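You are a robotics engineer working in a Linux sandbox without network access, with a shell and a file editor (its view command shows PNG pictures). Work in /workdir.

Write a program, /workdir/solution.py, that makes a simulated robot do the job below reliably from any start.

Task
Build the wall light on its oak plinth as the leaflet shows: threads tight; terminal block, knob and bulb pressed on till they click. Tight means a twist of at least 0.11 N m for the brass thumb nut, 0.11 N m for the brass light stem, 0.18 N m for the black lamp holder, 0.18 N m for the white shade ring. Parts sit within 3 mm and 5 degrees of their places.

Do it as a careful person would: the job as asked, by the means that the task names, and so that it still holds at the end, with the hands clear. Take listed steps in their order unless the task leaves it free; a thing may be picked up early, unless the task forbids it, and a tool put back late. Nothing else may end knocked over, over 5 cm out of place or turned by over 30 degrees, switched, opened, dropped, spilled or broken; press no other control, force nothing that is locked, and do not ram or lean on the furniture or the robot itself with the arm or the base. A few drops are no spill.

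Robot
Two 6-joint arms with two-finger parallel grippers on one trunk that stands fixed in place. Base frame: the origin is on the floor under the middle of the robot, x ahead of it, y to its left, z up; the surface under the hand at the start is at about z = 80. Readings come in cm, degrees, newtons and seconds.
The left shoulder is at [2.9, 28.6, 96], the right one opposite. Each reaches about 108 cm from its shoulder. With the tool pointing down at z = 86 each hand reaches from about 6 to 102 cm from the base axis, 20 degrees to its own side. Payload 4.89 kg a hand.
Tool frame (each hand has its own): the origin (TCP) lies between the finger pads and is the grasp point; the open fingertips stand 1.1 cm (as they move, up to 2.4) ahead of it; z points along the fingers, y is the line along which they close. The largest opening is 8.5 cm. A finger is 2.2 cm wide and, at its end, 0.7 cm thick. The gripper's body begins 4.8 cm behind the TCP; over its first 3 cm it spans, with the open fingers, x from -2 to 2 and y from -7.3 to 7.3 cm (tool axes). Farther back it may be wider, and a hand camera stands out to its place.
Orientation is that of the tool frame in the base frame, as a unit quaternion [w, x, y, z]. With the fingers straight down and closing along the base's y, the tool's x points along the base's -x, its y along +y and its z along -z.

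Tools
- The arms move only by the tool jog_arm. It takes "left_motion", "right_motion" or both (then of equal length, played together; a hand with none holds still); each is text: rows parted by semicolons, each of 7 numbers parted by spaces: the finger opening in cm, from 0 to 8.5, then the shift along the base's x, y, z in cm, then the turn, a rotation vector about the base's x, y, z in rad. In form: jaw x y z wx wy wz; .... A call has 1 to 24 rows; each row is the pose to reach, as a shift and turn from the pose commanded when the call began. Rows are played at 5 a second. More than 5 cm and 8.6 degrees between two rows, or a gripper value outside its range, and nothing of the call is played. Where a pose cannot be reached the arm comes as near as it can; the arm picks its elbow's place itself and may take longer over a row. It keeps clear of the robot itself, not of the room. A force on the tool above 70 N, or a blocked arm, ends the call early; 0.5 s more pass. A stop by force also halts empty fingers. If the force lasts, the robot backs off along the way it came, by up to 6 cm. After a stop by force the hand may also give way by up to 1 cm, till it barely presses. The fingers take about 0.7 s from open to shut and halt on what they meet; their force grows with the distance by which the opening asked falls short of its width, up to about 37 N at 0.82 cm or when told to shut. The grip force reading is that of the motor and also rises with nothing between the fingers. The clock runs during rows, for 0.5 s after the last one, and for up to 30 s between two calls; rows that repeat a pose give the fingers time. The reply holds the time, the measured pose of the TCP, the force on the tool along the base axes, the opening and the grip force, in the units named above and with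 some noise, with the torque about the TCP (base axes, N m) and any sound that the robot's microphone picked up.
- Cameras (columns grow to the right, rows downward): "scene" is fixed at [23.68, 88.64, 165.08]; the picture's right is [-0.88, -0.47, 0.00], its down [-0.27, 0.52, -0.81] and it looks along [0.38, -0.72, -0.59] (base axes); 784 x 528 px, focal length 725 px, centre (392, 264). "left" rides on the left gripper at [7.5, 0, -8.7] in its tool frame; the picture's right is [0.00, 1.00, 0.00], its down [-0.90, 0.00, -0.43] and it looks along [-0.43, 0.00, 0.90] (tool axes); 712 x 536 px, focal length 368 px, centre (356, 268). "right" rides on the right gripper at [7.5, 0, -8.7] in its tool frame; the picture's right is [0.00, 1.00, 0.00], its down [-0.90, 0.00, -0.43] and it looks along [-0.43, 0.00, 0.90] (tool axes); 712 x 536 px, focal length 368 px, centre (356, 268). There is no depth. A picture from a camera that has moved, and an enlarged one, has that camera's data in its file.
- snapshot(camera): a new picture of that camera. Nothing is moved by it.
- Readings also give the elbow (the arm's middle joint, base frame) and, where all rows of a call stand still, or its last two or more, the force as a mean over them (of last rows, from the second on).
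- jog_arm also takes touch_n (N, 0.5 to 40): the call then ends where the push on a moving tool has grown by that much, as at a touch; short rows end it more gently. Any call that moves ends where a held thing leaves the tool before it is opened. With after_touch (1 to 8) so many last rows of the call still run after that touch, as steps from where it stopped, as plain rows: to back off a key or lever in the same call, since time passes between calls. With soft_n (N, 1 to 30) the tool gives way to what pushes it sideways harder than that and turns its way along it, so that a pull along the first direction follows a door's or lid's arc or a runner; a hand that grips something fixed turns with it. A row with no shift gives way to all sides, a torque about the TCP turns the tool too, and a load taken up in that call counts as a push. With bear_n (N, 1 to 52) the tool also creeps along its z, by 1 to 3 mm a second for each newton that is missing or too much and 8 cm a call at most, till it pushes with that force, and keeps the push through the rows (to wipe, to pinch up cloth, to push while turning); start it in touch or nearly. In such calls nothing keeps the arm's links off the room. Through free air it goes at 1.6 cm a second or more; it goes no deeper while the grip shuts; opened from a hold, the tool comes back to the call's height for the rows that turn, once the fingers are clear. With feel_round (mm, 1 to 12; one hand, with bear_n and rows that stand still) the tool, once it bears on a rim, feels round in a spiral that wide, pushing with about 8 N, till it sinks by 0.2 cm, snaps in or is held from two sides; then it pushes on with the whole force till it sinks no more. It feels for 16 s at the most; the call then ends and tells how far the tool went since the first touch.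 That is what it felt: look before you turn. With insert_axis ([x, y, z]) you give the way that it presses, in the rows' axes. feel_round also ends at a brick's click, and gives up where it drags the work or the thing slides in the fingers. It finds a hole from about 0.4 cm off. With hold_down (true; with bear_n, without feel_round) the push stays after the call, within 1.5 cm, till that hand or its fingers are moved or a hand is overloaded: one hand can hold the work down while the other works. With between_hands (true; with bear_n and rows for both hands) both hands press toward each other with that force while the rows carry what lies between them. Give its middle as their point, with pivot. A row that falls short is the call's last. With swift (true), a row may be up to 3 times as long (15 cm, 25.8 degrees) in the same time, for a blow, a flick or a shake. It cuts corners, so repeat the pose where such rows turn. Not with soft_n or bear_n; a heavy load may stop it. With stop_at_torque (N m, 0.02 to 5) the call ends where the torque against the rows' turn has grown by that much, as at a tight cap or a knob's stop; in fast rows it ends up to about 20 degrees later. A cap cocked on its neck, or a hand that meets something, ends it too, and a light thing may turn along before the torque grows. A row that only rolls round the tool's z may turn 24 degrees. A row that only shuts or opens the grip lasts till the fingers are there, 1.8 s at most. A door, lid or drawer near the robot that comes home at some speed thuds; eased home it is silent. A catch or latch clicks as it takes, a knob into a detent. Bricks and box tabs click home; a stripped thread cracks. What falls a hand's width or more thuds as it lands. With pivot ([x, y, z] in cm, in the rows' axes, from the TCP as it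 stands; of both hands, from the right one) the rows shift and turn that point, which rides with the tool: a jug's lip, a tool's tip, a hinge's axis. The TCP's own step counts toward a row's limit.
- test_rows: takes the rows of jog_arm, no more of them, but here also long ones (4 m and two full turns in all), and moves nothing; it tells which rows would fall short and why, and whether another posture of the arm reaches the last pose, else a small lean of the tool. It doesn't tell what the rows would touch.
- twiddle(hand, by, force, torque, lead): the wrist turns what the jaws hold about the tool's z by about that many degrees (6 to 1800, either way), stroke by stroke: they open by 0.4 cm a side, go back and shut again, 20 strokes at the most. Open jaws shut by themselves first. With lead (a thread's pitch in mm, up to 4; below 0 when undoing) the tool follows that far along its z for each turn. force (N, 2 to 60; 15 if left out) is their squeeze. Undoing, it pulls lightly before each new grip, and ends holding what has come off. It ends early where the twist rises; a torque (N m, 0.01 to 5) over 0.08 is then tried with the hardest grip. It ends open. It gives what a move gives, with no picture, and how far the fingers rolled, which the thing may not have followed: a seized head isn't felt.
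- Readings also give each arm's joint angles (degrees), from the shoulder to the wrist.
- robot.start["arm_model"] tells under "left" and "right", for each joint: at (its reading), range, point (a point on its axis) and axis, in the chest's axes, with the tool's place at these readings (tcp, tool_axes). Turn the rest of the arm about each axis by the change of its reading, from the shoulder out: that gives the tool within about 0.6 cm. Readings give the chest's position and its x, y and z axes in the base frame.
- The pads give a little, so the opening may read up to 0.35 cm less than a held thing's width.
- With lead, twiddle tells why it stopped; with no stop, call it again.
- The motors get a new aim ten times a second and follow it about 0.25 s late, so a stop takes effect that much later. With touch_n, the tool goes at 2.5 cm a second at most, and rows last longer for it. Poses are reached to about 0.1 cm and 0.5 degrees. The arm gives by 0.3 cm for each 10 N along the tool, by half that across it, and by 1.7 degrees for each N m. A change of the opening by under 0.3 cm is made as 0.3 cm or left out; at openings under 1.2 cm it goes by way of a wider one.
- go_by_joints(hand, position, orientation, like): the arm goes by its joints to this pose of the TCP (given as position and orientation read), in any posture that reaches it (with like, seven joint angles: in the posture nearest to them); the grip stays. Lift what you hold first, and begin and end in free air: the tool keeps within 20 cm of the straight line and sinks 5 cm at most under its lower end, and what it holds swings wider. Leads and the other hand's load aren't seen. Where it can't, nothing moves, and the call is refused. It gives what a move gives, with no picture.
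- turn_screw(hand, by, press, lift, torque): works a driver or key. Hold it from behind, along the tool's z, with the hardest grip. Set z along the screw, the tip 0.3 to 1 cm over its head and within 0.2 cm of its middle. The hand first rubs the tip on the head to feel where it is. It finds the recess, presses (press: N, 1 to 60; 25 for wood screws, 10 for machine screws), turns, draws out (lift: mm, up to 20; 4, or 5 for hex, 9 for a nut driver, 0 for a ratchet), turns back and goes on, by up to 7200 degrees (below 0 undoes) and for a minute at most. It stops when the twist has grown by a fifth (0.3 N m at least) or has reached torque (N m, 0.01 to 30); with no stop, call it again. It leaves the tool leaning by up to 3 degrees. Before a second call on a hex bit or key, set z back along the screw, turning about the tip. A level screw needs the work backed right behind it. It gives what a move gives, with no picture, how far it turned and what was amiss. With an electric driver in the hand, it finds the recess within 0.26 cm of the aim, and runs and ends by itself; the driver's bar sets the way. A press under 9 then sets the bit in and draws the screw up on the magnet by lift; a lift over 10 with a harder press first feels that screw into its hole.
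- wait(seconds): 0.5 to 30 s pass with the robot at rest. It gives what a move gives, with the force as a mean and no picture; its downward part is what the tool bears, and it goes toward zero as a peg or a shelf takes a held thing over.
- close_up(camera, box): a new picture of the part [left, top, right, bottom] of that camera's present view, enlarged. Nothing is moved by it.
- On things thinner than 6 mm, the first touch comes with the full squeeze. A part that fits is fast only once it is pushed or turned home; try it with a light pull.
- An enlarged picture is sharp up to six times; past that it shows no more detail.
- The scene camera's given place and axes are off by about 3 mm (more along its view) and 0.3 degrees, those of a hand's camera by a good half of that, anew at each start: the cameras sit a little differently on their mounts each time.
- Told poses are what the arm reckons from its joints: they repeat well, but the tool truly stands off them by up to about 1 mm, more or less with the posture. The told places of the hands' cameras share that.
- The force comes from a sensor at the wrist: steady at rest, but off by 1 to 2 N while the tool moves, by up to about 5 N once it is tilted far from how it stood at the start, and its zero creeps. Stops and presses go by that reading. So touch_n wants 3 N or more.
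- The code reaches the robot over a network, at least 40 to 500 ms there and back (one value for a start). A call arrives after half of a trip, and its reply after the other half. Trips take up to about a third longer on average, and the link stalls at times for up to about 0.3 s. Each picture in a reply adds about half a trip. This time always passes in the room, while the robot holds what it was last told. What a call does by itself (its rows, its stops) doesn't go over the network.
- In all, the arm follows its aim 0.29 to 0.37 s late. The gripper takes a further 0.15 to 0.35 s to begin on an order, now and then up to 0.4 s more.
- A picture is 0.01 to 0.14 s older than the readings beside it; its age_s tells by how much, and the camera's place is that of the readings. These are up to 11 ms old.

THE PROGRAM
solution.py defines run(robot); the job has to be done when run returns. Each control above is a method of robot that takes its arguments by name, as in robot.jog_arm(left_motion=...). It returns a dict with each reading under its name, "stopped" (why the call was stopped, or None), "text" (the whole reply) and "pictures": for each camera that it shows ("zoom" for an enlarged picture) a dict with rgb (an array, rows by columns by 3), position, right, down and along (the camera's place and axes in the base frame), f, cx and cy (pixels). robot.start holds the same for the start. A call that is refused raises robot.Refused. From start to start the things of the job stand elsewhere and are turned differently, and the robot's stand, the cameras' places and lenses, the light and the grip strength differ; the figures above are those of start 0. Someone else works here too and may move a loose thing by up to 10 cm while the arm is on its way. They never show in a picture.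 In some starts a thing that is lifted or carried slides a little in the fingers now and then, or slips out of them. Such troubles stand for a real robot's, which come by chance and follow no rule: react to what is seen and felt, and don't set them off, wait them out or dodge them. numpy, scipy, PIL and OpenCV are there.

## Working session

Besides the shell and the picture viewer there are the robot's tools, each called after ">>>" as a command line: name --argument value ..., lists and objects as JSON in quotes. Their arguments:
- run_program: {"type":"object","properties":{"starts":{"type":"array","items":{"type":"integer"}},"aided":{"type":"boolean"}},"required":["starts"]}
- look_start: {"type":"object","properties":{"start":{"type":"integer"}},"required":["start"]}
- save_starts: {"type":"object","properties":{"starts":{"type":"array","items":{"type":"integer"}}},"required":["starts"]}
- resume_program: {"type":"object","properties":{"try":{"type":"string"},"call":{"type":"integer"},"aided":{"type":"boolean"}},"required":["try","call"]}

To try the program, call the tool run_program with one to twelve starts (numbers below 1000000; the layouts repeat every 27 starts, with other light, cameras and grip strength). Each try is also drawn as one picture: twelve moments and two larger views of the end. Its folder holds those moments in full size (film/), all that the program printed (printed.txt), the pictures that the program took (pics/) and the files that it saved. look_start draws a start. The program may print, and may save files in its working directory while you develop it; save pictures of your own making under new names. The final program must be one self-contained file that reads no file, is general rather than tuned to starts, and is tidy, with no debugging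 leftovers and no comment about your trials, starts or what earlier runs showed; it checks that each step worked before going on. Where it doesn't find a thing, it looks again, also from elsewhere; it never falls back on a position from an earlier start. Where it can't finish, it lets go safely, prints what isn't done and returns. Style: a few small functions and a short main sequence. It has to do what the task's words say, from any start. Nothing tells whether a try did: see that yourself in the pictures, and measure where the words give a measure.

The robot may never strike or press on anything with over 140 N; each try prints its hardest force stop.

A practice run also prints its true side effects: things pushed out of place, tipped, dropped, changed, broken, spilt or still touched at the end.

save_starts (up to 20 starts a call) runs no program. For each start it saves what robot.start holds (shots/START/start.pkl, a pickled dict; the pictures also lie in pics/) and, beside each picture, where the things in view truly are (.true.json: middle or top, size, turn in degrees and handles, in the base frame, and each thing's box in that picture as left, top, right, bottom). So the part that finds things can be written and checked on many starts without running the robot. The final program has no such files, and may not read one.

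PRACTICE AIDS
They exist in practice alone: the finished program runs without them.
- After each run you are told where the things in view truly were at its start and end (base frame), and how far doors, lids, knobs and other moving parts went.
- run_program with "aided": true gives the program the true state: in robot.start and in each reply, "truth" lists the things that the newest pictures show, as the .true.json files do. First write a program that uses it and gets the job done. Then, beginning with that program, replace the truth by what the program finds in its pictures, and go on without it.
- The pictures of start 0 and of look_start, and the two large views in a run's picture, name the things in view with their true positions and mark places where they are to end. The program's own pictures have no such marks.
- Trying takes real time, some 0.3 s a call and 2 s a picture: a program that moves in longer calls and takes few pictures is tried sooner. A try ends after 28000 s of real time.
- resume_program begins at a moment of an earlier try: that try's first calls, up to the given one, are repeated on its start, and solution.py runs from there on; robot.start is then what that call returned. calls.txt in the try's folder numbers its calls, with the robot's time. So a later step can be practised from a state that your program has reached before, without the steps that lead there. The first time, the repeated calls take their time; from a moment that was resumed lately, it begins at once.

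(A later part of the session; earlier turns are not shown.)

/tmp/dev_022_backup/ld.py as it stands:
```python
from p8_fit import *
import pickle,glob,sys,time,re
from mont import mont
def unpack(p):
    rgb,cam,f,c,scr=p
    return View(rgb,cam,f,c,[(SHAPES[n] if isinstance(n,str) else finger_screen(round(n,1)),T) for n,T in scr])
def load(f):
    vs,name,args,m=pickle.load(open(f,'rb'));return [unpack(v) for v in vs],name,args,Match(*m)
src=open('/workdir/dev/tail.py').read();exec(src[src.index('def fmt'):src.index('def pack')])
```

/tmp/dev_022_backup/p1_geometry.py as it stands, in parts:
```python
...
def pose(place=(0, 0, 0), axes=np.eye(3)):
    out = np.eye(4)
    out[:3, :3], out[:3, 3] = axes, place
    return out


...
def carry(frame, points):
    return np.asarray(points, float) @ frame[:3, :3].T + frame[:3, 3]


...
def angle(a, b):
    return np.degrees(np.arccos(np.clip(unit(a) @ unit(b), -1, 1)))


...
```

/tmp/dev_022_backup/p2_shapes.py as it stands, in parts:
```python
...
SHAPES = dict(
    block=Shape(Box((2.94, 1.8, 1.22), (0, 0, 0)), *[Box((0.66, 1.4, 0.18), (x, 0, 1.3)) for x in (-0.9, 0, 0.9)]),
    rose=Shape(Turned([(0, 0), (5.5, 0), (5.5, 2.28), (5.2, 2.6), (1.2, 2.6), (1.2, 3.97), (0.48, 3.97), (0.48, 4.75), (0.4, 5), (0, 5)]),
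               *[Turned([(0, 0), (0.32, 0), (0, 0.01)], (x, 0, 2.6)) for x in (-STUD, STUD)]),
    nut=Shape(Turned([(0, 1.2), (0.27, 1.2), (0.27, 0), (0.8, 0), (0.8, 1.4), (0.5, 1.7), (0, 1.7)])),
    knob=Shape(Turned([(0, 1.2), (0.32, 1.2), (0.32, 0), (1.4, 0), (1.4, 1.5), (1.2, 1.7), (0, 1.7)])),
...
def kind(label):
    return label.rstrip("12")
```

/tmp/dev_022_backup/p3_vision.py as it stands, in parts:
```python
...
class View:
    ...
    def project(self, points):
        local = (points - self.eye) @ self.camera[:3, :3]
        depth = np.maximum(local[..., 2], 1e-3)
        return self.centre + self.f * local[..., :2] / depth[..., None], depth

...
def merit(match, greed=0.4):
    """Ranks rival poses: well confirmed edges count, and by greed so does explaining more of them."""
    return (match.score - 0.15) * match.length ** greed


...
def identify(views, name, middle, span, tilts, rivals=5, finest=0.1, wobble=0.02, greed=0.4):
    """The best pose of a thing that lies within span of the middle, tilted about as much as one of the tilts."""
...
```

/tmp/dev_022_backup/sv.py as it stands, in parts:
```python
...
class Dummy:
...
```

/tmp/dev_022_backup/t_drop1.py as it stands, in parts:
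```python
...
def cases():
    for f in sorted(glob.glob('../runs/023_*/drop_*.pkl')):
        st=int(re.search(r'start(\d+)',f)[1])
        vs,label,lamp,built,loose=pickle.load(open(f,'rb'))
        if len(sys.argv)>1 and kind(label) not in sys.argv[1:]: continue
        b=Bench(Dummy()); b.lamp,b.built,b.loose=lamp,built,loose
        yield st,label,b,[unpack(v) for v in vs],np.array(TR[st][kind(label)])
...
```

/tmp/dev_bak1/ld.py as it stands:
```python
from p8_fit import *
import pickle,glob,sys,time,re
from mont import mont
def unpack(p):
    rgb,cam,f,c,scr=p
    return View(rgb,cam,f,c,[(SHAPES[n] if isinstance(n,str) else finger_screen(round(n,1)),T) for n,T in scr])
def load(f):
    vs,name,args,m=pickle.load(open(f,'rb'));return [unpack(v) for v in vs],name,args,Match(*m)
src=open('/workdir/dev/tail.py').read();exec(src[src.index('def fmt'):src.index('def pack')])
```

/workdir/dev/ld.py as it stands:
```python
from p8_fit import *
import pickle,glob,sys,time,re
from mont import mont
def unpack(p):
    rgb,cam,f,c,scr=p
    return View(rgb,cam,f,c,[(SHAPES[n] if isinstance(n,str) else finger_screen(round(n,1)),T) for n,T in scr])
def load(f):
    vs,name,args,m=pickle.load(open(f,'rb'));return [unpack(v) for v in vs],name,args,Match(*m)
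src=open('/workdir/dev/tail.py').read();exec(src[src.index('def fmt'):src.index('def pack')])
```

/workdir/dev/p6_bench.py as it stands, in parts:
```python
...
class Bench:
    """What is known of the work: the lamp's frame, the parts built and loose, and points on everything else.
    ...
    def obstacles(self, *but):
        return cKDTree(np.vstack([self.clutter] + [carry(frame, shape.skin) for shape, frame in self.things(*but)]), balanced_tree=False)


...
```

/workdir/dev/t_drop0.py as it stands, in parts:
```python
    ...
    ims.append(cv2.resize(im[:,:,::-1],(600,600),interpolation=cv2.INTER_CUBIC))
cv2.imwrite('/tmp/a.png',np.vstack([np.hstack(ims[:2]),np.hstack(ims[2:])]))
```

>>> run_program --starts '[256,258,259,267]'

```text
start 256: the program ran to its end; ended at 923 s after 740 calls; force stops 0; side effects: none; picture: runs/024_start256/film.png
truly, at the start (base frame, cm): brass cover rose middle [87.7, 23.7, 83.4], turned -114.0 degrees; brass gallery cup middle [73.1, 19.5, 81.5], turned -70.0 degrees; green enamel shade middle [85.5, -16.5, 82.4], turned -90.0 degrees; lever terminal block middle [66.5, 23.6, 81.4], turned 0.0 degrees; brass thumb nut middle [69.2, 11.3, 81.7], turned -44.0 degrees; brass thumb nut middle [69.3, 35.7, 81.7], turned -145.0 degrees; black dimmer knob middle [68.6, -7.2, 81.7], turned 56.0 degrees; brass light stem middle [80.6, 33.4, 81.8], turned -135.0 degrees; black lamp holder middle [56.8, -3.1, 82.2], turned -128.0 degrees; white shade ring middle [59.3, -19.7, 80.6], turned 145.0 degrees; opal globe bulb middle [71.5, -15.2, 84.1], turned -90.0 degrees; oak moulding middle [72.0, -39.0, 84.0], turned -90.0 degrees; drill driver chuck middle [88.7, 46.0, 100.7], turned to -0.0 degrees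 (shut 0.0, open 360.0); green block battery middle [79.0, -33.0, 80.8], turned -90.0 degrees; smoke detector test button middle [84.8, -38.0, 83.4], slid to -0.0 (shut 0.0, open 0.4); oak light plinth middle [81.0, 5.0, 83.9], turned -90.0 degrees
truly, at the end (base frame, cm): brass cover rose middle [75.4, 13.0, 86.0], turned -92.0 degrees; brass gallery cup middle [73.1, 19.5, 81.5], turned -70.0 degrees; green enamel shade middle [85.5, -16.5, 82.4], turned -90.0 degrees; lever terminal block middle [81.0, 7.5, 84.0], turned -90.0 degrees; brass thumb nut middle [69.2, 11.3, 81.7], turned -44.0 degrees; brass thumb nut middle [69.3, 35.7, 81.7], turned -145.0 degrees; black dimmer knob middle [68.6, -7.2, 81.7], turned 56.0 degrees; brass light stem middle [80.5, 33.2, 81.8], turned -103.0 degrees; black lamp holder middle [56.8, -3.1, 82.2], turned -128.0 degrees; white shade ring middle [59.3, -19.7, 80.6], turned 145.0 degrees; opal globe bulb middle [71.5, -15.2, 84.1], turned -90.0 degrees
truly, parts that move: drill driver chuck turns from 0 (shut) to 360 (open) degrees: -0 at the start, -0 to -0 on the way, -0 at the end; smoke detector test button slides from 0 (shut) to 4 (open) mm: -0 at the start, -0 to -0 on the way, -0 at the end; drill driver direction switch slides from 0 (shut) to 8 (open) mm: 0 at the start, 0 to 0 on the way, 0 at the end; drill driver battery release button slides from 0 (shut) to 4 (open) mm: -0 at the start, -0 to -0 on the way, -0 at the end; arbor press ram slides from 0 (shut) to 40 (open) mm: -0 at the start, -0 to -0 on the way, -0 at the end; glue gun trigger slides from 0 (shut) to 12 (open) mm: -0 at the start, -0 to -0 on the way, -0 at the end; glue gun switch turns from -8 (shut) to 8 (open) degrees: -8 at the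 start, -8 to -8 on the way, -8 at the end; arbor press lever turns from 0 (shut) to 100 (open) degrees: -0 at the start, -0 to -0 on the way, -0 at the end
block: dropped on purpose
rose: dropped on purpose
rose: it is not where it was seen
rose: it is not in sight
rose: it is not in sight
rose: it is not in sight
rose: it is not in sight
rose: it is not in sight
rose: it is not in sight
rose: it is not in sight
rose: dropped on purpose
rose: it is not in sight
rose: it is not in sight
Not done: rose, nut1, nut2, knob, stem, cup, holder, shade, ring, bulb

start 258: the program ran to its end; ended at 981 s after 803 calls; force stops 0; side effects: none; picture: runs/024_start258/film.png
truly, at the start (base frame, cm): brass cover rose middle [88.9, 32.0, 83.4], turned 82.0 degrees; brass gallery cup middle [67.3, 29.3, 81.5], turned -71.0 degrees; green enamel shade middle [87.6, -13.2, 82.4], turned 78.0 degrees; lever terminal block middle [68.8, 17.2, 81.6], turned 22.0 degrees; brass thumb nut middle [82.8, 43.3, 80.8], turned -2.0 degrees; brass thumb nut middle [65.2, 36.7, 80.8], turned -94.0 degrees; black dimmer knob middle [56.4, 5.6, 80.8], turned 77.0 degrees; brass light stem middle [68.2, 22.6, 81.8], turned -64.0 degrees; black lamp holder middle [67.5, -1.8, 83.1], turned 51.0 degrees; white shade ring middle [71.6, -19.8, 81.5], turned -44.0 degrees; opal globe bulb middle [57.5, -11.4, 81.9], turned -135.0 degrees; drill driver chuck middle [88.7, 51.0, 100.7], turned to -0.0 degrees (shut 0.0, open 360.0); drill driver trigger middle [98.2, 51.0, 95.9], slid to -0.0 (shut 0.0, open 0.8); drill driver middle [99.5, 51.0, 94.4], turned 90.0 degrees; blue crew t-shirt middle [84.0, 66.3, 84.5], its own corners (two of the hem, then the upper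 outer ends) [[73.2, 65.5, 80.8], [85.0, 66.9, 80.1], [73.6, 59.8, 80.1], [76.7, 72.3, 80.1]], the middle of its top edge [96.7, 63.1, 80.3], 11% lying open
truly, at the end (base frame, cm): brass cover rose middle [60.4, 15.3, 82.4], turned 85.0 degrees; brass gallery cup middle [67.3, 29.3, 81.5], turned -71.0 degrees; lever terminal block middle [81.0, 12.5, 84.0], turned 90.0 degrees; brass thumb nut middle [82.8, 43.3, 80.8], turned -2.0 degrees; brass thumb nut middle [65.2, 36.7, 80.8], turned -94.0 degrees; black dimmer knob middle [56.4, 5.6, 80.8], turned 77.0 degrees; brass light stem middle [68.1, 23.0, 81.8], turned 116.0 degrees; black lamp holder middle [67.5, -1.8, 83.1], turned 51.0 degrees; white shade ring middle [71.6, -19.8, 81.5], turned -44.0 degrees; opal globe bulb middle [57.5, -11.4, 81.9], turned -135.0 degrees
truly, parts that move: drill driver chuck turns from 0 (shut) to 360 (open) degrees: -0 at the start, -0 to -0 on the way, -0 at the end; drill driver trigger slides from 0 (shut) to 8 (open) mm: -0 at the start, -0 to -0 on the way, -0 at the end; drill driver direction switch slides from 0 (shut) to 8 (open) mm: 0 at the start, 0 to 0 on the way, 0 at the end; drill driver battery release button slides from 0 (shut) to 4 (open) mm: -0 at the start, -0 to -0 on the way, -0 at the end; glue gun trigger slides from 0 (shut) to 12 (open) mm: -0 at the start, -0 to -0 on the way, -0 at the end; arbor press ram slides from 0 (shut) to 40 (open) mm: -0 at the start, -0 to -0 on the way, -0 at the end; smoke detector test button slides from 0 (shut) to 4 (open) mm: -0 at the start, -0 to -0 on the way, -0 at the end; glue gun switch turns from -8 (shut) to 8 (open) degrees: -8 at the start, -8 to -8 on the way, -8 at the end
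block: dropped on purpose
rose: dropped on purpose
rose: it is not in sight
rose: it is not in sight
rose: it is not where it was seen
rose: dropped on purpose
rose: it is not where it was seen
rose: it is not where it was seen
rose: it is not where it was seen
rose: it is not in sight
rose: it is not in sight
rose: it is not where it was seen
rose: it is not in sight
Not done: rose, nut1, nut2, knob, stem, cup, holder, shade, ring, bulb

start 259: the program ran to its end; ended at 1051 s after 777 calls; force stops 0; side effects: none; picture: runs/024_start259/film.png
truly, at the start (base frame, cm): brass cover rose middle [81.5, 18.5, 83.4], turned -90.0 degrees; brass gallery cup middle [62.6, 17.6, 81.5], turned -150.0 degrees; green enamel shade middle [80.5, -21.5, 82.4], turned -90.0 degrees; lever terminal block middle [78.2, 33.4, 80.7], turned 35.0 degrees; brass thumb nut middle [66.2, 9.8, 81.7], turned 96.0 degrees; brass thumb nut middle [63.9, 34.2, 80.8], turned 157.0 degrees; black dimmer knob middle [63.0, -5.5, 81.7], turned 8.0 degrees; brass light stem middle [67.9, 28.2, 81.8], turned 138.0 degrees; black lamp holder middle [54.1, -11.3, 82.2], turned -133.0 degrees; white shade ring middle [64.3, -34.1, 80.6], turned 103.0 degrees; opal globe bulb middle [66.5, -20.2, 84.1], turned -90.0 degrees; oak moulding middle [67.0, -44.0, 84.0], turned -90.0 degrees; green block battery middle [74.0, -38.0, 80.8], turned -90.0 degrees; oak light plinth middle [76.0, 0.0, 83.9], turned -90.0 degrees; drill driver chuck middle [83.7, 41.0, 100.7], turned to -0.0 degrees (shut 0.0, open 360.0); smoke detector test button middle [79.8, -43.0, 83.4], slid to -0.0 (shut 0.0, open 0.4)
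truly, at the end (base frame, cm): brass cover rose middle [70.1, -3.6, 85.6], turned -113.0 degrees; brass gallery cup middle [62.6, 17.6, 81.5], turned -150.0 degrees; green enamel shade middle [80.5, -21.5, 82.4], turned -90.0 degrees; lever terminal block middle [76.1, 2.5, 84.0], turned 89.0 degrees; brass thumb nut middle [66.2, 9.8, 81.7], turned 96.0 degrees; brass thumb nut middle [63.9, 34.2, 80.8], turned 157.0 degrees; black dimmer knob middle [63.0, -5.5, 81.7], turned 8.0 degrees; brass light stem middle [68.0, 28.3, 81.8], turned 48.0 degrees; black lamp holder middle [54.1, -11.3, 82.2], turned -133.0 degrees; white shade ring middle [64.3, -34.1, 80.6], turned 103.0 degrees; opal globe bulb middle [66.5, -20.2, 84.1], turned -90.0 degrees; glue gun switch middle [75.0, -62.0, 94.9], turned to -8.0 degrees (shut -8.0, open 8.0); oak moulding middle [67.0, -44.0, 84.0], turned -90.0 degrees
truly, parts that move: drill driver chuck turns from 0 (shut) to 360 (open) degrees: -0 at the start, -0 to -0 on the way, -0 at the end; smoke detector test button slides from 0 (shut) to 4 (open) mm: -0 at the start, -0 to -0 on the way, -0 at the end; glue gun switch turns from -8 (shut) to 8 (open) degrees: -8 at the start, -8 to -8 on the way, -8 at the end; drill driver trigger slides from 0 (shut) to 8 (open) mm: -0 at the start, -0 to -0 on the way, -0 at the end; drill driver direction switch slides from 0 (shut) to 8 (open) mm: 0 at the start, 0 to 0 on the way, 0 at the end; arbor press ram slides from 0 (shut) to 40 (open) mm: -0 at the start, -0 to -0 on the way, -0 at the end; arbor press lever turns from 0 (shut) to 100 (open) degrees: -0 at the start, -0 to -0 on the way, -0 at the end; fluted dowel slides from 0 (shut) to 25 (open) mm: 0 at the start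, 0 to 0 on the way, 0 at the end
block: dropped on purpose
block: it does not go on its place
rose: dropped on purpose
rose: it is not where it was seen
rose: it is not in sight
rose: it is not in sight
rose: it is not in sight
rose: it is not in sight
rose: it is not in sight
rose: it is not in sight
rose: it is not in sight
rose: it is not in sight
rose: it is not in sight
rose: it is not in sight
Not done: rose, nut1, nut2, knob, stem, cup, holder, shade, ring, bulb

start 267: the program ran to its end; ended at 902 s after 713 calls; force stops 0; side effects: none; picture: runs/024_start267/film.png
truly, at the start (base frame, cm): brass cover rose middle [89.3, 18.6, 83.4], turned 54.0 degrees; brass gallery cup middle [77.0, 33.9, 80.6], turned -39.0 degrees; green enamel shade middle [85.5, -21.5, 82.4], turned -90.0 degrees; lever terminal block middle [66.5, 19.7, 81.4], turned -162.0 degrees; brass thumb nut middle [75.4, 13.6, 81.7], turned -84.0 degrees; brass thumb nut middle [69.0, 25.1, 81.7], turned 81.0 degrees; black dimmer knob middle [64.3, 2.4, 80.8], turned 5.0 degrees; brass light stem middle [85.4, 30.1, 81.8], turned 19.0 degrees; black lamp holder middle [59.6, -7.1, 82.2], turned 82.0 degrees; white shade ring middle [68.9, -33.2, 80.6], turned 24.0 degrees; opal globe bulb middle [62.4, -19.9, 81.9], turned 119.0 degrees; oak moulding middle [72.0, -44.0, 84.0], turned -90.0 degrees; green block battery middle [79.0, -38.0, 80.8], turned -90.0 degrees; smoke detector test button middle [84.8, -43.0, 83.4], slid to -0.0 (shut 0.0, open 0.4); drill driver chuck middle [88.7, 41.0, 100.7], turned to -0.0 degrees (shut 0.0, open 360.0); smoke detector middle [87.0, -43.0, 81.5], turned -90.0 degrees
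truly, at the end (base frame, cm): brass cover rose middle [78.6, 0.9, 86.5], turned 86.0 degrees; brass gallery cup middle [77.0, 33.9, 80.6], turned -39.0 degrees; green enamel shade middle [85.5, -21.5, 82.4], turned -90.0 degrees; brass thumb nut middle [75.4, 13.6, 81.7], turned -84.0 degrees; brass thumb nut middle [69.0, 25.1, 81.7], turned 81.0 degrees; black dimmer knob middle [64.3, 2.4, 80.8], turned 5.0 degrees; brass light stem middle [85.4, 30.1, 81.8], turned 19.0 degrees; black lamp holder middle [59.6, -7.1, 82.2], turned 82.0 degrees; white shade ring middle [68.9, -33.2, 80.6], turned 24.0 degrees; opal globe bulb middle [62.4, -19.9, 81.9], turned 119.0 degrees
truly, parts that move: smoke detector test button slides from 0 (shut) to 4 (open) mm: -0 at the start, -0 to -0 on the way, -0 at the end; drill driver chuck turns from 0 (shut) to 360 (open) degrees: -0 at the start, -0 to -0 on the way, -0 at the end; drill driver trigger slides from 0 (shut) to 8 (open) mm: -0 at the start, -0 to -0 on the way, -0 at the end; drill driver direction switch slides from 0 (shut) to 8 (open) mm: 0 at the start, 0 to 0 on the way, 0 at the end; arbor press lever turns from 0 (shut) to 100 (open) degrees: -0 at the start, -0 to -0 on the way, -0 at the end; arbor press ram slides from 0 (shut) to 40 (open) mm: -0 at the start, -0 to -0 on the way, -0 at the end; glue gun trigger slides from 0 (shut) to 12 (open) mm: -0 at the start, -0 to -0 on the way, -0 at the end; glue gun switch turns from -8 (shut) to 8 (open) degrees: -8 at the start, -8 to -8 on the way, -8 at the end
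block: dropped on purpose
rose: dropped on purpose
rose: it is not where it was seen
rose: it is not in sight
rose: it is not in sight
rose: it is not in sight
rose: it is not in sight
rose: it is not in sight
rose: it is not in sight
rose: it is not in sight
rose: it is not in sight
rose: it is not in sight
rose: it is not in sight
Not done: rose, nut1, nut2, knob, stem, cup, holder, shade, ring, bulb
```

```bash
cd /workdir; for s in 256 258 259 267; do echo == $s; grep -E "DROP|note_fallen|identify|! " runs/024_start$s/log.txt | cut -c1-170 | head -32; done; cd dev; cat > t_drop4.py <<'EOF'
from ld import *
ims=[]
for f in sorted(glob.glob('../runs/%s_*/fallen*.pkl'%sys.argv[1])):
    vs,label,lamp,built,loose=pickle.load(open(f,'rb')); v=unpack(vs[0])
    if len(sys.argv)>2 and label not in sys.argv[2:]: continue
    c=v.project(lamp[:3,3])[0].round().astype(int)
    im=np.pad(v.rgb,((600,600),(600,600),(0,0)))[c[1]+400:c[1]+800,c[0]+400:c[0]+800][:,:,::-1].copy()
    cv2.putText(im,f[8:]+' '+label,(4,18),0,.5,(0,255,255),1); ims.append(im)
ims+=[0*ims[0]]*(-len(ims)%4)
cv2.imwrite('/tmp/a.png',np.vstack([np.hstack(ims[i:i+4]) for i in range(0,len(ims),4)]))
EOF
PYTHONPATH=.:$PYTHONPATH python3 t_drop4.py 024
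```

```text
== 256
#62 t79 r168 identify 3 block score 0.65 len 67.2 p[66.86 23.57 80.9 ] tilt 35.2 dir -180 yaw 179.9 mid [66.43 23.57 81.5 ]
#69 t94 r193 ! DROP block p[77.21  3.18 89.38] tilt 0.3 dir 90 yaw 90.2
#80 t106 r217 ! note_fallen True p[76.88  4.24 83.94] tilt 0.0 dir 0 yaw 86.0
#86 t114 r232 identify 4 block score 0.63 len 67.1 p[77.21  4.25 83.2 ] tilt 1.8 dir 143 yaw -94.5 mid [77.2   4.26 83.94]
#110 t148 r301 identify 10 rose score 0.57 len 194.2 p[87.69 23.72 80.86] tilt 0.2 dir -138 yaw 66.7 mid [87.69 23.71 83.36]
#117 t161 r327 ! DROP rose p[78.67 -0.55 89.32] tilt 0.1 dir -90 yaw 89.8
#130 t179 r357 ! note_fallen False p[78.67 -0.53 89.32] tilt 0.1 dir -90 yaw 89.8
#188 t252 r482 identify 12 rose score 0.11 len 197.0 p[ 73.54 -38.11  79.75] tilt 2.4 dir 25 yaw -0.2 mid [ 73.64 -38.07  82.25]
#188 t252 r482 ! examine it is not where it was seen
#246 t311 r603 ! find_again it is not in sight
#298 t376 r743 ! find_again it is not in sight
#350 t439 r863 ! find_again it is not in sight
#402 t502 r963 ! find_again it is not in sight
#454 t565 r1064 ! find_again it is not in sight
#506 t627 r1166 ! find_again it is not in sight
#558 t690 r1264 ! find_again it is not in sight
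#618 t773 r1389 identify 13 rose score 0.63 len 186.3 p[78.91 -3.88 82.62] tilt 19.0 dir -107 yaw -77.3 mid [78.68 -4.66 84.98]
#625 t785 r1405 ! DROP rose p[76.26 12.84 89.45] tilt 0.1 dir 142 yaw 89.7
#636 t796 r1427 ! note_fallen False p[76.19 12.9  89.45] tilt 0.1 dir 142 yaw 89.7
#686 t847 r1512 ! find_again it is not in sight
#738 t908 r1604 ! find_again it is not in sight
== 258
#62 t79 r156 identify 3 block score 0.73 len 67.8 p[68.84 17.18 80.95] tilt 0.8 dir 166 yaw -158.3 mid [68.83 17.18 81.69]
#69 t91 r176 ! DROP block p[78.33 14.87 89.38] tilt 0.4 dir 26 yaw -90.2
#80 t104 r201 ! note_fallen True p[78.12 14.74 83.58] tilt 0.0 dir 0 yaw 93.6
#86 t112 r215 identify 5 block score 0.61 len 67.2 p[78.29 14.86 83.24] tilt 1.4 dir -160 yaw 93.6 mid [78.27 14.85 83.98]
#104 t135 r260 identify 9 block score 0.56 len 66.9 p[52.   18.24 80.12] tilt 3.1 dir -17 yaw 90.2 mid [52.04 18.23 80.86]
#128 t169 r330 identify 15 rose score 0.58 len 195.1 p[88.9  31.96 80.92] tilt 0.1 dir 137 yaw 81.6 mid [88.9  31.97 83.42]
#135 t183 r352 ! DROP rose p[76.14 10.39 89.38] tilt 0.2 dir 37 yaw 89.9
#146 t194 r375 ! note_fallen False p[76.15 10.4  89.38] tilt 0.2 dir 37 yaw 89.9
#196 t245 r476 ! find_again it is not in sight
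#248 t307 r593 ! find_again it is not in sight
#308 t395 r770 identify 17 rose score 0.07 len 196.0 p[65.9  26.38 79.62] tilt 3.1 dir -70 yaw -0.0 mid [65.95 26.25 82.12]
#308 t395 r770 ! examine it is not where it was seen
#372 t474 r903 identify 18 rose score 0.59 len 184.6 p[73.48 10.15 82.76] tilt 19.7 dir 180 yaw 143.5 mid [72.64 10.15 85.11]
#379 t485 r920 ! DROP rose p[75.33 14.24 89.39] tilt 0.4 dir -146 yaw -90.2
#390 t496 r940 ! note_fallen False p[75.32 14.23 89.4 ] tilt 0.4 dir -146 yaw -90.2
#448 t569 r1050 identify 19 rose score 0.18 len 185.6 p[60.9  15.38 81.53] tilt 15.9 dir -100 yaw -144.7 mid [60.78 14.71 83.93]
#448 t569 r1050 ! examine it is not where it was seen
#513 t648 r1179 identify 20 rose score 0.36 len 158.5 p[60.44 15.27 82.47] tilt 26.0 dir -71 yaw -69.7 mid [60.8  14.24 84.71]
#513 t648 r1179 ! examine it is not where it was seen
#577 t720 r1293 identify 21 rose score 0.37 len 182.3 p[60.43 15.26 82.5 ] tilt 25.7 dir -70 yaw -71.9 mid [60.8  14.25 84.75]
#577 t720 r1293 ! examine it is not where it was seen
#633 t774 r1384 ! find_again it is not in sight
#685 t835 r1479 ! find_again it is not in sight
#743 t910 r1587 identify 22 rose score 0.06 len 186.7 p[ 73.61 -33.42  80.91] tilt 13.3 dir 79 yaw 70.4 mid [ 73.72 -32.86  83.34]
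#743 t910 r1587 ! examine it is not where it was seen
#801 t965 r1678 ! find_again it is not in sight
== 259
#62 t85 r170 identify 3 block score 0.61 len 66.9 p[78.19 33.42 80.15] tilt 2.2 dir -32 yaw 35.2 mid [78.22 33.4  80.89]
#69 t100 r194 ! DROP block p[71.25 -0.35 89.35] tilt 0.4 dir 27 yaw 90.2
#82 t118 r226 ! note_fallen True p[71.18 -0.37 83.61] tilt 0.0 dir 0 yaw 94.2
#88 t127 r241 identify 5 block score 0.64 len 69.1 p[71.22 -0.24 83.2 ] tilt 0.9 dir -134 yaw 94.5 mid [71.21 -0.25 83.94]
#147 t232 r478 identify 18 block score 0.56 len 68.9 p[53.13  1.17 80.  ] tilt 2.7 dir 72 yaw -90.6 mid [53.14  1.2  80.74]
#171 t267 r555 identify 24 rose score 0.59 len 195.5 p[81.53 18.46 80.94] tilt 0.1 dir 177 yaw -71.8 mid [81.53 18.46 83.44]
#178 t281 r580 ! DROP rose p[72.74 -2.15 89.38] tilt 0.2 dir 75 yaw 90.1
#191 t299 r618 ! note_fallen False p[72.72 -2.17 89.41] tilt 0.2 dir 75 yaw 90.1
#249 t378 r778 identify 26 rose score 0.08 len 196.9 p[ 68.88 -42.96  81.38] tilt 6.7 dir -94 yaw -72.9 mid [ 68.86 -43.25  83.86]
#249 t378 r778 ! examine it is not where it was seen
#307 t443 r893 ! find_again it is not in sight
#359 t510 r990 ! find_again it is not in sight
#411 t576 r1107 ! find_again it is not in sight
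#463 t642 r1203 ! find_again it is not in sight
#515 t708 r1310 ! find_again it is not in sight
#567 t773 r1405 ! find_again it is not in sight
#619 t838 r1501 ! find_again it is not in sight
#671 t903 r1597 ! find_again it is not in sight
#723 t968 r1695 ! find_again it is not in sight
#775 t1036 r1803 ! find_again it is not in sight
== 267
#62 t80 r163 identify 3 block score 0.65 len 70.6 p[66.75 19.63 80.82] tilt 25.5 dir 179 yaw 18.0 mid [66.43 19.64 81.49]
#69 t93 r187 ! DROP block p[80.84  0.21 89.35] tilt 0.3 dir 72 yaw 90.1
#80 t106 r214 ! note_fallen True p[77.65  2.63 83.66] tilt 0.0 dir 0 yaw 77.7
#86 t115 r228 identify 4 block score 0.59 len 68.3 p[77.82  2.69 83.18] tilt 1.3 dir 175 yaw -102.2 mid [77.81  2.69 83.92]
#111 t162 r333 identify 10 rose score 0.56 len 194.7 p[89.36 18.54 80.88] tilt 0.3 dir 115 yaw -144.2 mid [89.35 18.55 83.38]
#118 t175 r358 ! DROP rose p[78.65  0.89 89.4 ] tilt 0.0 dir 0 yaw -89.7
#129 t188 r383 ! note_fallen False p[78.67  0.9  89.41] tilt 0.3 dir -123 yaw -89.8
#185 t258 r508 identify 12 rose score 0.06 len 195.9 p[ 73.38 -42.8   79.94] tilt 3.7 dir -103 yaw -1.6 mid [ 73.34 -42.96  82.43]
#185 t258 r508 ! examine it is not where it was seen
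#243 t319 r635 ! find_again it is not in sight
#295 t384 r774 ! find_again it is not in sight
#347 t449 r890 ! find_again it is not in sight
#399 t513 r985 ! find_again it is not in sight
#451 t576 r1097 ! find_again it is not in sight
#503 t639 r1196 ! find_again it is not in sight
#555 t702 r1295 ! find_again it is not in sight
#607 t763 r1389 ! find_again it is not in sight
#659 t825 r1486 ! find_again it is not in sight
#711 t887 r1582 ! find_again it is not in sight
```

View /tmp/a.png

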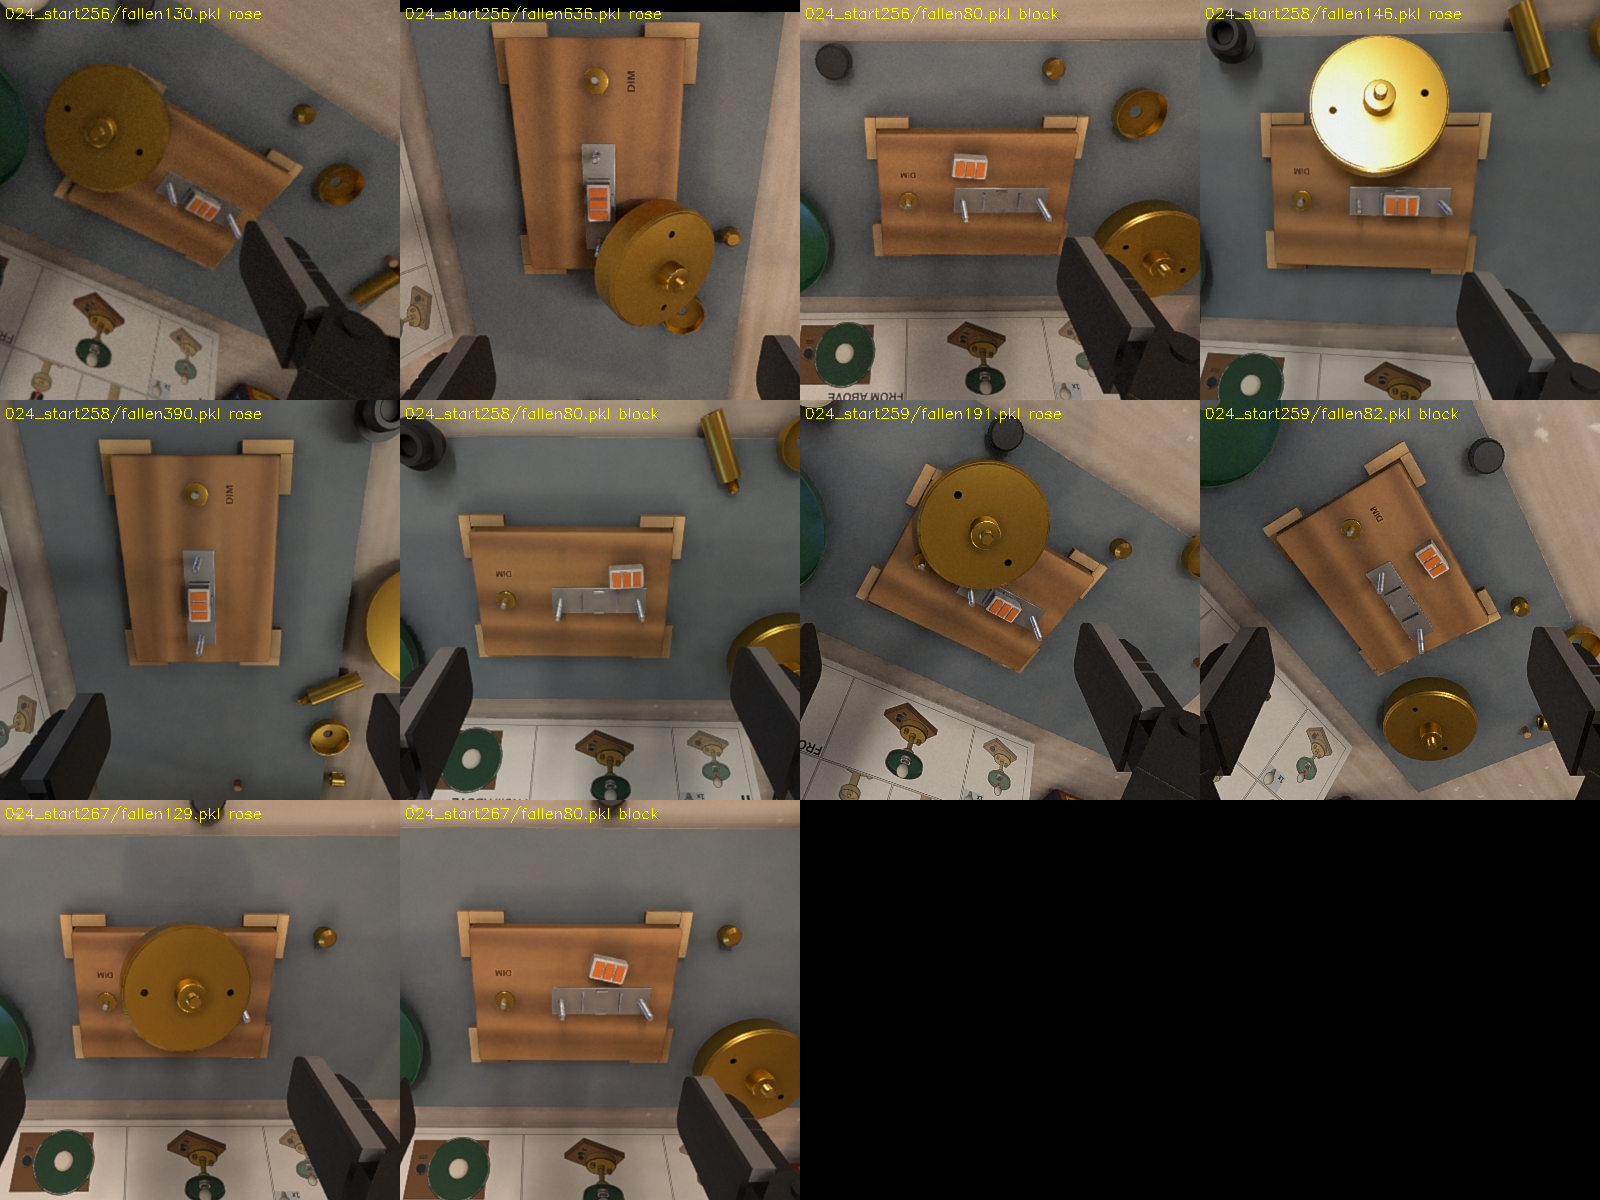

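```bash
cd /workdir/dev; cat > t_drop5.py <<'EOF'
from t_drop1 import *
T24={'256/fallen130':(78.68,-4.66,84.98),'256/fallen636':(75.4,13,86),'256/fallen80':(77.2,4.26,83.94),'258/fallen146':(72.64,10.15,85.11),'258/fallen390':(60.4,15.3,82.4),'258/fallen80':(78.27,14.85,83.98),
'259/fallen191':(70.1,-3.6,85.6),'259/fallen82':(71.21,-.25,83.94),'267/fallen129':(78.6,.9,86.5),'267/fallen80':(77.81,2.69,83.92)}
def cases2():
    for k,t in T24.items():
        vs,label,lamp,built,loose=pickle.load(open('../runs/024_start%s.pkl'%k,'rb'))
        if len(sys.argv)>1 and kind(label) not in sys.argv[1:]: continue
        b=Bench(Dummy()); b.lamp,b.built,b.loose=lamp,built,loose
        yield k,label,b,[unpack(v) for v in vs],np.array([t])
    yield from cases()
if __name__=='__main__':
  for st,label,b,views,tr in cases2():
    name=kind(label); shape=SHAPES[name]; t=time.time()
    skin=b.obstacles(label).data; span=1+shape.size/3; res=[]
    for x,y in np.mgrid[-11.5:7.5:1.6*span,-6.5:7.5:1.6*span].reshape(2,-1).T:
        p=carry(b.lamp,(x,y,0)); p[2]=skin[np.linalg.norm((skin-p)[:,:2],axis=1)<.6,2].max()+shape.middle[2]
        m=identify(views,name,p,span,[0,18,36][:2+(name in('rose','shade'))],rivals=2,finest=0.15,wobble=0.05,greed=1)
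        mid=carry(m.pose,shape.middle)
        res.append((merit(m,1),m.score,m.length,np.linalg.norm(tr-mid,axis=1).min(),angle(m.pose[:3,2],Z)))
    L=max(r[2] for r in res); res.sort(reverse=True); out=[]
    for r in res:
        if all(abs(r[3]-o[3])>1 for o in out): out.append((r[0]/L,*r[1:]))
    print(st,label,'%.0fs'%(time.time()-t),' | '.join('m%.2f s%.2f l%.0f E%.1f t%.0f'%r for r in out[:3]),flush=True)
EOF
export OMP_NUM_THREADS=1; (PYTHONPATH=.:$PYTHONPATH timeout 560 python3 t_drop5.py nut knob rose cup stem holder > /tmp/o1 2>&1 &  PYTHONPATH=.:$PYTHONPATH timeout 560 python3 t_drop5.py block > /tmp/o2 2>&1; wait); cat /tmp/o1 /tmp/o2
```

```text
256/fallen130 rose 3s m0.07 s0.22 l183 E0.6 t26 | m-0.02 s0.10 l102 E15.8 t42 | m-0.04 s0.09 l122 E11.7 t42
256/fallen636 rose 3s m0.01 s0.16 l198 E1.0 t25 | m-0.04 s0.09 l116 E14.8 t32 | m-0.04 s0.10 l145 E10.2 t41
258/fallen146 rose 3s m0.31 s0.46 l202 E0.2 t19 | m-0.04 s0.09 l124 E11.5 t28 | m-0.05 s0.10 l168 E6.6 t22
258/fallen390 rose 3s m-0.05 s0.07 l135 E19.8 t43 | m-0.06 s0.08 l146 E24.6 t44 | m-0.06 s0.09 l195 E22.8 t41
259/fallen191 rose 3s m0.29 s0.44 l201 E0.2 t3 | m-0.02 s0.12 l129 E10.4 t36 | m-0.02 s0.13 l200 E4.0 t44
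267/fallen129 rose 3s m0.23 s0.38 l201 E0.1 t11 | m-0.04 s0.08 l111 E10.8 t36 | m-0.04 s0.09 l139 E6.2 t42
256 cup 3s m0.22 s0.40 l84 E0.2 t2 | m0.12 s0.27 l93 E1.3 t23 | m0.04 s0.28 l31 E3.7 t26
256 holder 4s m0.20 s0.35 l101 E0.1 t0 | m0.06 s0.21 l105 E6.3 t14 | m0.03 s0.24 l36 E9.3 t20
256 knob 4s m0.13 s0.32 l31 E9.0 t12 | m0.08 s0.25 l36 E1.9 t26 | m0.05 s0.20 l39 E0.8 t22
256 nut1 4s m0.21 s0.44 l17 E8.5 t22 | m0.14 s0.29 l22 E0.6 t7 | m0.13 s0.32 l17 E11.6 t6
256 nut2 4s m0.25 s0.41 l22 E0.2 t2 | m0.21 s0.38 l21 E8.4 t26 | m0.14 s0.29 l23 E10.5 t30
256 stem 2s m0.08 s0.23 l45 E100.6 t21 | m0.05 s0.21 l39 E103.1 t19 | m0.04 s0.20 l35 E96.1 t20
258 cup 3s m0.21 s0.40 l80 E0.2 t2 | m0.06 s0.21 l91 E1.5 t13 | m0.03 s0.21 l57 E16.0 t29
258 holder 4s m0.05 s0.20 l102 E23.6 t7 | m0.02 s0.25 l18 E14.0 t14 | m0.02 s0.37 l7 E20.4 t6
258 knob 4s m0.34 s0.49 l42 E0.0 t3 | m0.07 s0.23 l39 E7.5 t12 | m0.07 s0.55 l8 E9.4 t31
258 nut1 4s m0.28 s0.43 l23 E0.6 t2 | m0.15 s0.31 l21 E5.7 t28 | m0.11 s0.30 l17 E11.5 t22
258 nut2 4s m0.33 s0.48 l23 E0.1 t2 | m0.16 s0.36 l18 E5.4 t13 | m0.12 s0.27 l23 E1.7 t25
258 stem 2s m0.19 s0.35 l42 E19.0 t0 | m0.06 s0.23 l32 E26.3 t15 | m0.04 s0.20 l34 E22.5 t16
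259 cup 3s m0.04 s0.71 l7 E4.3 t41 | m0.04 s0.29 l26 E9.5 t17 | m0.03 s0.20 l62 E0.6 t32
259 holder 4s m0.07 s0.25 l72 E23.0 t11 | m0.03 s0.19 l71 E11.3 t15 | m0.02 s0.19 l48 E19.1 t23
259 knob 4s m0.42 s0.57 l42 E0.2 t2 | m0.11 s0.29 l32 E1.5 t10 | m0.10 s0.26 l39 E8.0 t10
259 nut1 4s m0.31 s0.48 l22 E0.2 t3 | m0.20 s0.37 l21 E6.0 t30 | m0.18 s0.37 l19 E1.4 t12
259 nut2 4s m0.32 s0.47 l23 E0.4 t1 | m0.14 s0.36 l15 E1.7 t4 | m0.13 s0.30 l19 E6.4 t22
267 cup 3s m0.09 s0.63 l16 E11.5 t37 | m0.02 s0.23 l22 E18.1 t17 | m0.02 s0.25 l16 E19.7 t18
267 holder 4s m0.04 s0.19 l102 E20.7 t15 | m0.03 s0.60 l6 E17.9 t12 | m0.02 s0.24 l23 E16.1 t19
267 knob 4s m0.11 s0.26 l40 E15.0 t26 | m0.07 s0.23 l35 E17.6 t18 | m0.06 s0.25 l26 E25.8 t25
267 nut1 4s m0.33 s0.48 l23 E0.3 t3 | m0.18 s0.33 l22 E9.0 t12 | m0.12 s0.50 l8 E5.3 t26
267 nut2 4s m0.30 s0.45 l23 E0.3 t4 | m0.18 s0.33 l23 E9.0 t33 | m0.15 s0.32 l20 E5.0 t16
267 stem 2s m0.08 s0.25 l36 E34.5 t21 | m0.08 s0.25 l32 E35.7 t22 | m0.06 s0.21 l43 E33.5 t21
256/fallen80 block 14s m0.30 s0.45 l74 E0.4 t3 | m0.16 s0.36 l60 E1.4 t16 | m0.09 s0.24 l71 E7.6 t20
258/fallen80 block 14s m0.35 s0.50 l73 E0.4 t3 | m0.09 s0.31 l43 E9.3 t4 | m0.09 s0.25 l68 E1.8 t11
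259/fallen82 block 15s m0.26 s0.45 l67 E0.3 t4 | m0.14 s0.46 l35 E13.8 t7 | m0.12 s0.61 l20 E7.6 t6
267/fallen80 block 15s m0.30 s0.45 l71 E0.6 t1 | m0.09 s0.33 l34 E10.8 t5 | m0.09 s0.39 l26 E14.9 t10
256 block 15s m0.20 s0.38 l67 E0.8 t5 | m0.17 s0.33 l73 E1.8 t10 | m0.13 s0.39 l41 E10.6 t3
258 block 15s m0.15 s0.36 l54 E16.2 t10 | m0.14 s0.37 l48 E22.1 t8 | m0.10 s0.26 l69 E3.7 t14
259 block 14s m0.13 s0.84 l14 E17.5 t3 | m0.13 s0.42 l35 E6.4 t9 | m0.10 s0.50 l22 E23.0 t3
267 block 15s m0.32 s0.47 l71 E0.5 t1 | m0.14 s0.33 l55 E2.5 t6 | m0.12 s0.44 l29 E9.3 t4
```

```bash
cd /workdir/dev; sed -i 's/\[0,18,36\]\[:2+(name in(.rose.,.shade.))\],rivals=2,finest=0.15/[0,15,30] if name in("rose","shade") else [0],rivals=3,finest=span\/10/' t_drop5.py; grep -n "identify" t_drop5.py; export OMP_NUM_THREADS=1; (PYTHONPATH=.:$PYTHONPATH timeout 560 python3 t_drop5.py nut knob rose cup stem holder > /tmp/o1 2>&1 &  PYTHONPATH=.:$PYTHONPATH timeout 560 python3 t_drop5.py block > /tmp/o2 2>&1; wait); cat /tmp/o1 /tmp/o2 | cut -c1-100
```

```text
17:        m=identify(views,name,p,span,[0,15,30] if name in("rose","shade") else [0],rivals=3,finest=span/10,wobble=0.05,greed=1)
256/fallen130 rose 4s m0.33 s0.48 l202 E0.1 t19 | m0.07 s0.23 l190 E10.5 t30 | m0.03 s0.19 l146 E11.
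256/fallen636 rose 4s m0.15 s0.30 l198 E1.0 t25 | m0.05 s0.21 l187 E4.4 t19 | m0.05 s0.21 l178 E2.4 
258/fallen146 rose 4s m0.47 s0.63 l197 E0.2 t19 | m0.04 s0.22 l112 E11.2 t20 | m0.00 s0.15 l171 E6.5
258/fallen390 rose 4s m0.01 s0.16 l162 E18.9 t41 | m-0.00 s0.15 l198 E22.8 t40 | m-0.00 s0.15 l179 E
259/fallen191 rose 4s m0.43 s0.58 l200 E0.2 t4 | m0.08 s0.23 l201 E4.0 t45 | m0.03 s0.18 l198 E7.1 t
267/fallen129 rose 4s m0.38 s0.53 l201 E0.1 t10 | m0.02 s0.17 l198 E6.4 t20 | m0.01 s0.16 l194 E4.4 
256 cup 2s m0.28 s0.45 l84 E0.1 t0 | m0.04 s0.30 l23 E4.1 t0 | m0.03 s0.28 l22 E15.5 t0
256 holder 2s m0.28 s0.43 l101 E0.1 t0 | m0.08 s0.24 l94 E6.1 t0 | m0.07 s0.22 l101 E1.9 t0
256 knob 2s m0.10 s0.25 l42 E9.2 t0 | m0.05 s0.22 l33 E3.0 t0 | m0.04 s0.19 l41 E0.3 t0
256 nut1 2s m0.10 s0.25 l23 E2.7 t0 | m0.10 s0.31 l14 E8.8 t0 | m0.08 s0.23 l23 E0.6 t0
256 nut2 2s m0.25 s0.40 l23 E0.3 t0 | m0.09 s0.24 l23 E3.4 t0 | m0.09 s0.24 l23 E6.7 t0
256 stem 1s m0.15 s0.30 l41 E101.4 t0 | m0.09 s0.27 l33 E100.1 t0 | m0.04 s0.19 l41 E102.5 t0
258 cup 2s m0.27 s0.44 l85 E0.1 t0 | m0.08 s0.23 l89 E1.8 t0 | m0.03 s0.28 l19 E2.8 t0
258 holder 2s m0.11 s0.26 l102 E23.9 t0 | m0.08 s0.24 l86 E20.1 t0 | m0.03 s0.18 l87 E22.0 t0
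258 knob 2s m0.28 s0.43 l42 E0.2 t0 | m0.10 s0.28 l33 E7.4 t0 | m0.06 s0.50 l7 E10.4 t0
258 nut1 2s m0.26 s0.41 l23 E0.6 t0 | m0.09 s0.27 l17 E4.7 t0 | m0.04 s0.25 l10 E8.2 t0
258 nut2 2s m0.31 s0.46 l23 E0.3 t0 | m0.13 s0.30 l20 E5.4 t0 | m0.08 s0.23 l23 E1.6 t0
258 stem 1s m0.27 s0.43 l42 E19.0 t0 | m0.07 s0.24 l34 E25.5 t0 | m0.06 s0.23 l32 E21.9 t0
259 cup 2s m0.04 s0.42 l12 E10.3 t0 | m0.03 s0.50 l7 E4.8 t0 | m0.03 s0.26 l21 E6.6 t0
259 holder 2s m0.07 s0.26 l72 E22.9 t0 | m0.04 s0.23 l57 E11.5 t0 | m0.03 s0.19 l81 E10.3 t0
259 knob 2s m0.36 s0.51 l42 E0.2 t0 | m0.11 s0.29 l33 E8.0 t0 | m0.06 s0.48 l7 E12.0 t0
259 nut1 2s m0.26 s0.43 l22 E0.1 t0 | m0.17 s0.38 l17 E6.4 t0 | m0.11 s0.29 l18 E3.5 t0
259 nut2 2s m0.30 s0.45 l23 E0.2 t0 | m0.11 s0.32 l16 E1.8 t0 | m0.10 s0.25 l23 E3.3 t0
267 cup 2s m0.02 s0.30 l14 E19.5 t0 | m0.02 s0.21 l32 E8.5 t0 | m0.01 s0.18 l30 E17.7 t0
267 holder 2s m0.05 s0.20 l105 E20.7 t0 | m0.03 s0.54 l8 E17.0 t0 | m0.02 s0.17 l105 E19.6 t0
267 knob 2s m0.11 s0.29 l33 E17.7 t0 | m0.06 s0.22 l35 E14.3 t0 | m0.05 s0.40 l8 E6.2 t0
267 nut1 2s m0.27 s0.42 l23 E0.3 t0 | m0.15 s0.35 l18 E9.2 t0 | m0.09 s0.29 l15 E5.7 t0
267 nut2 2s m0.20 s0.40 l18 E0.3 t0 | m0.12 s0.31 l17 E5.7 t0 | m0.12 s0.27 l22 E8.5 t0
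267 stem 1s m0.08 s0.25 l35 E34.1 t0 | m0.07 s0.24 l32 E36.7 t0 | m-0.01 s0.14 l30 E39.5 t0
256/fallen80 block 7s m0.30 s0.47 l70 E0.3 t0 | m0.08 s0.23 l73 E1.9 t0 | m0.06 s0.28 l32 E12.4 t0
258/fallen80 block 8s m0.34 s0.49 l74 E0.5 t0 | m0.08 s0.23 l70 E1.9 t0 | m0.07 s0.25 l53 E9.3 t0
259/fallen82 block 8s m0.29 s0.44 l67 E0.4 t0 | m0.14 s0.43 l35 E13.8 t0 | m0.13 s0.32 l50 E9.1 t0
267/fallen80 block 8s m0.32 s0.47 l71 E0.5 t0 | m0.09 s0.44 l23 E14.6 t0 | m0.08 s0.31 l37 E10.8 t0
256 block 7s m0.21 s0.36 l69 E0.8 t0 | m0.14 s0.39 l40 E10.5 t0 | m0.11 s0.26 l70 E2.3 t0
258 block 8s m0.15 s0.69 l21 E16.2 t0 | m0.09 s0.29 l48 E22.0 t0 | m0.08 s0.25 l67 E3.3 t0
259 block 7s m0.14 s0.40 l39 E23.7 t0 | m0.14 s0.62 l21 E18.1 t0 | m0.10 s0.37 l34 E6.4 t0
267 block 7s m0.34 s0.49 l71 E0.5 t0 | m0.11 s0.44 l28 E9.2 t0 | m0.08 s0.55 l15 E18.3 t0
```

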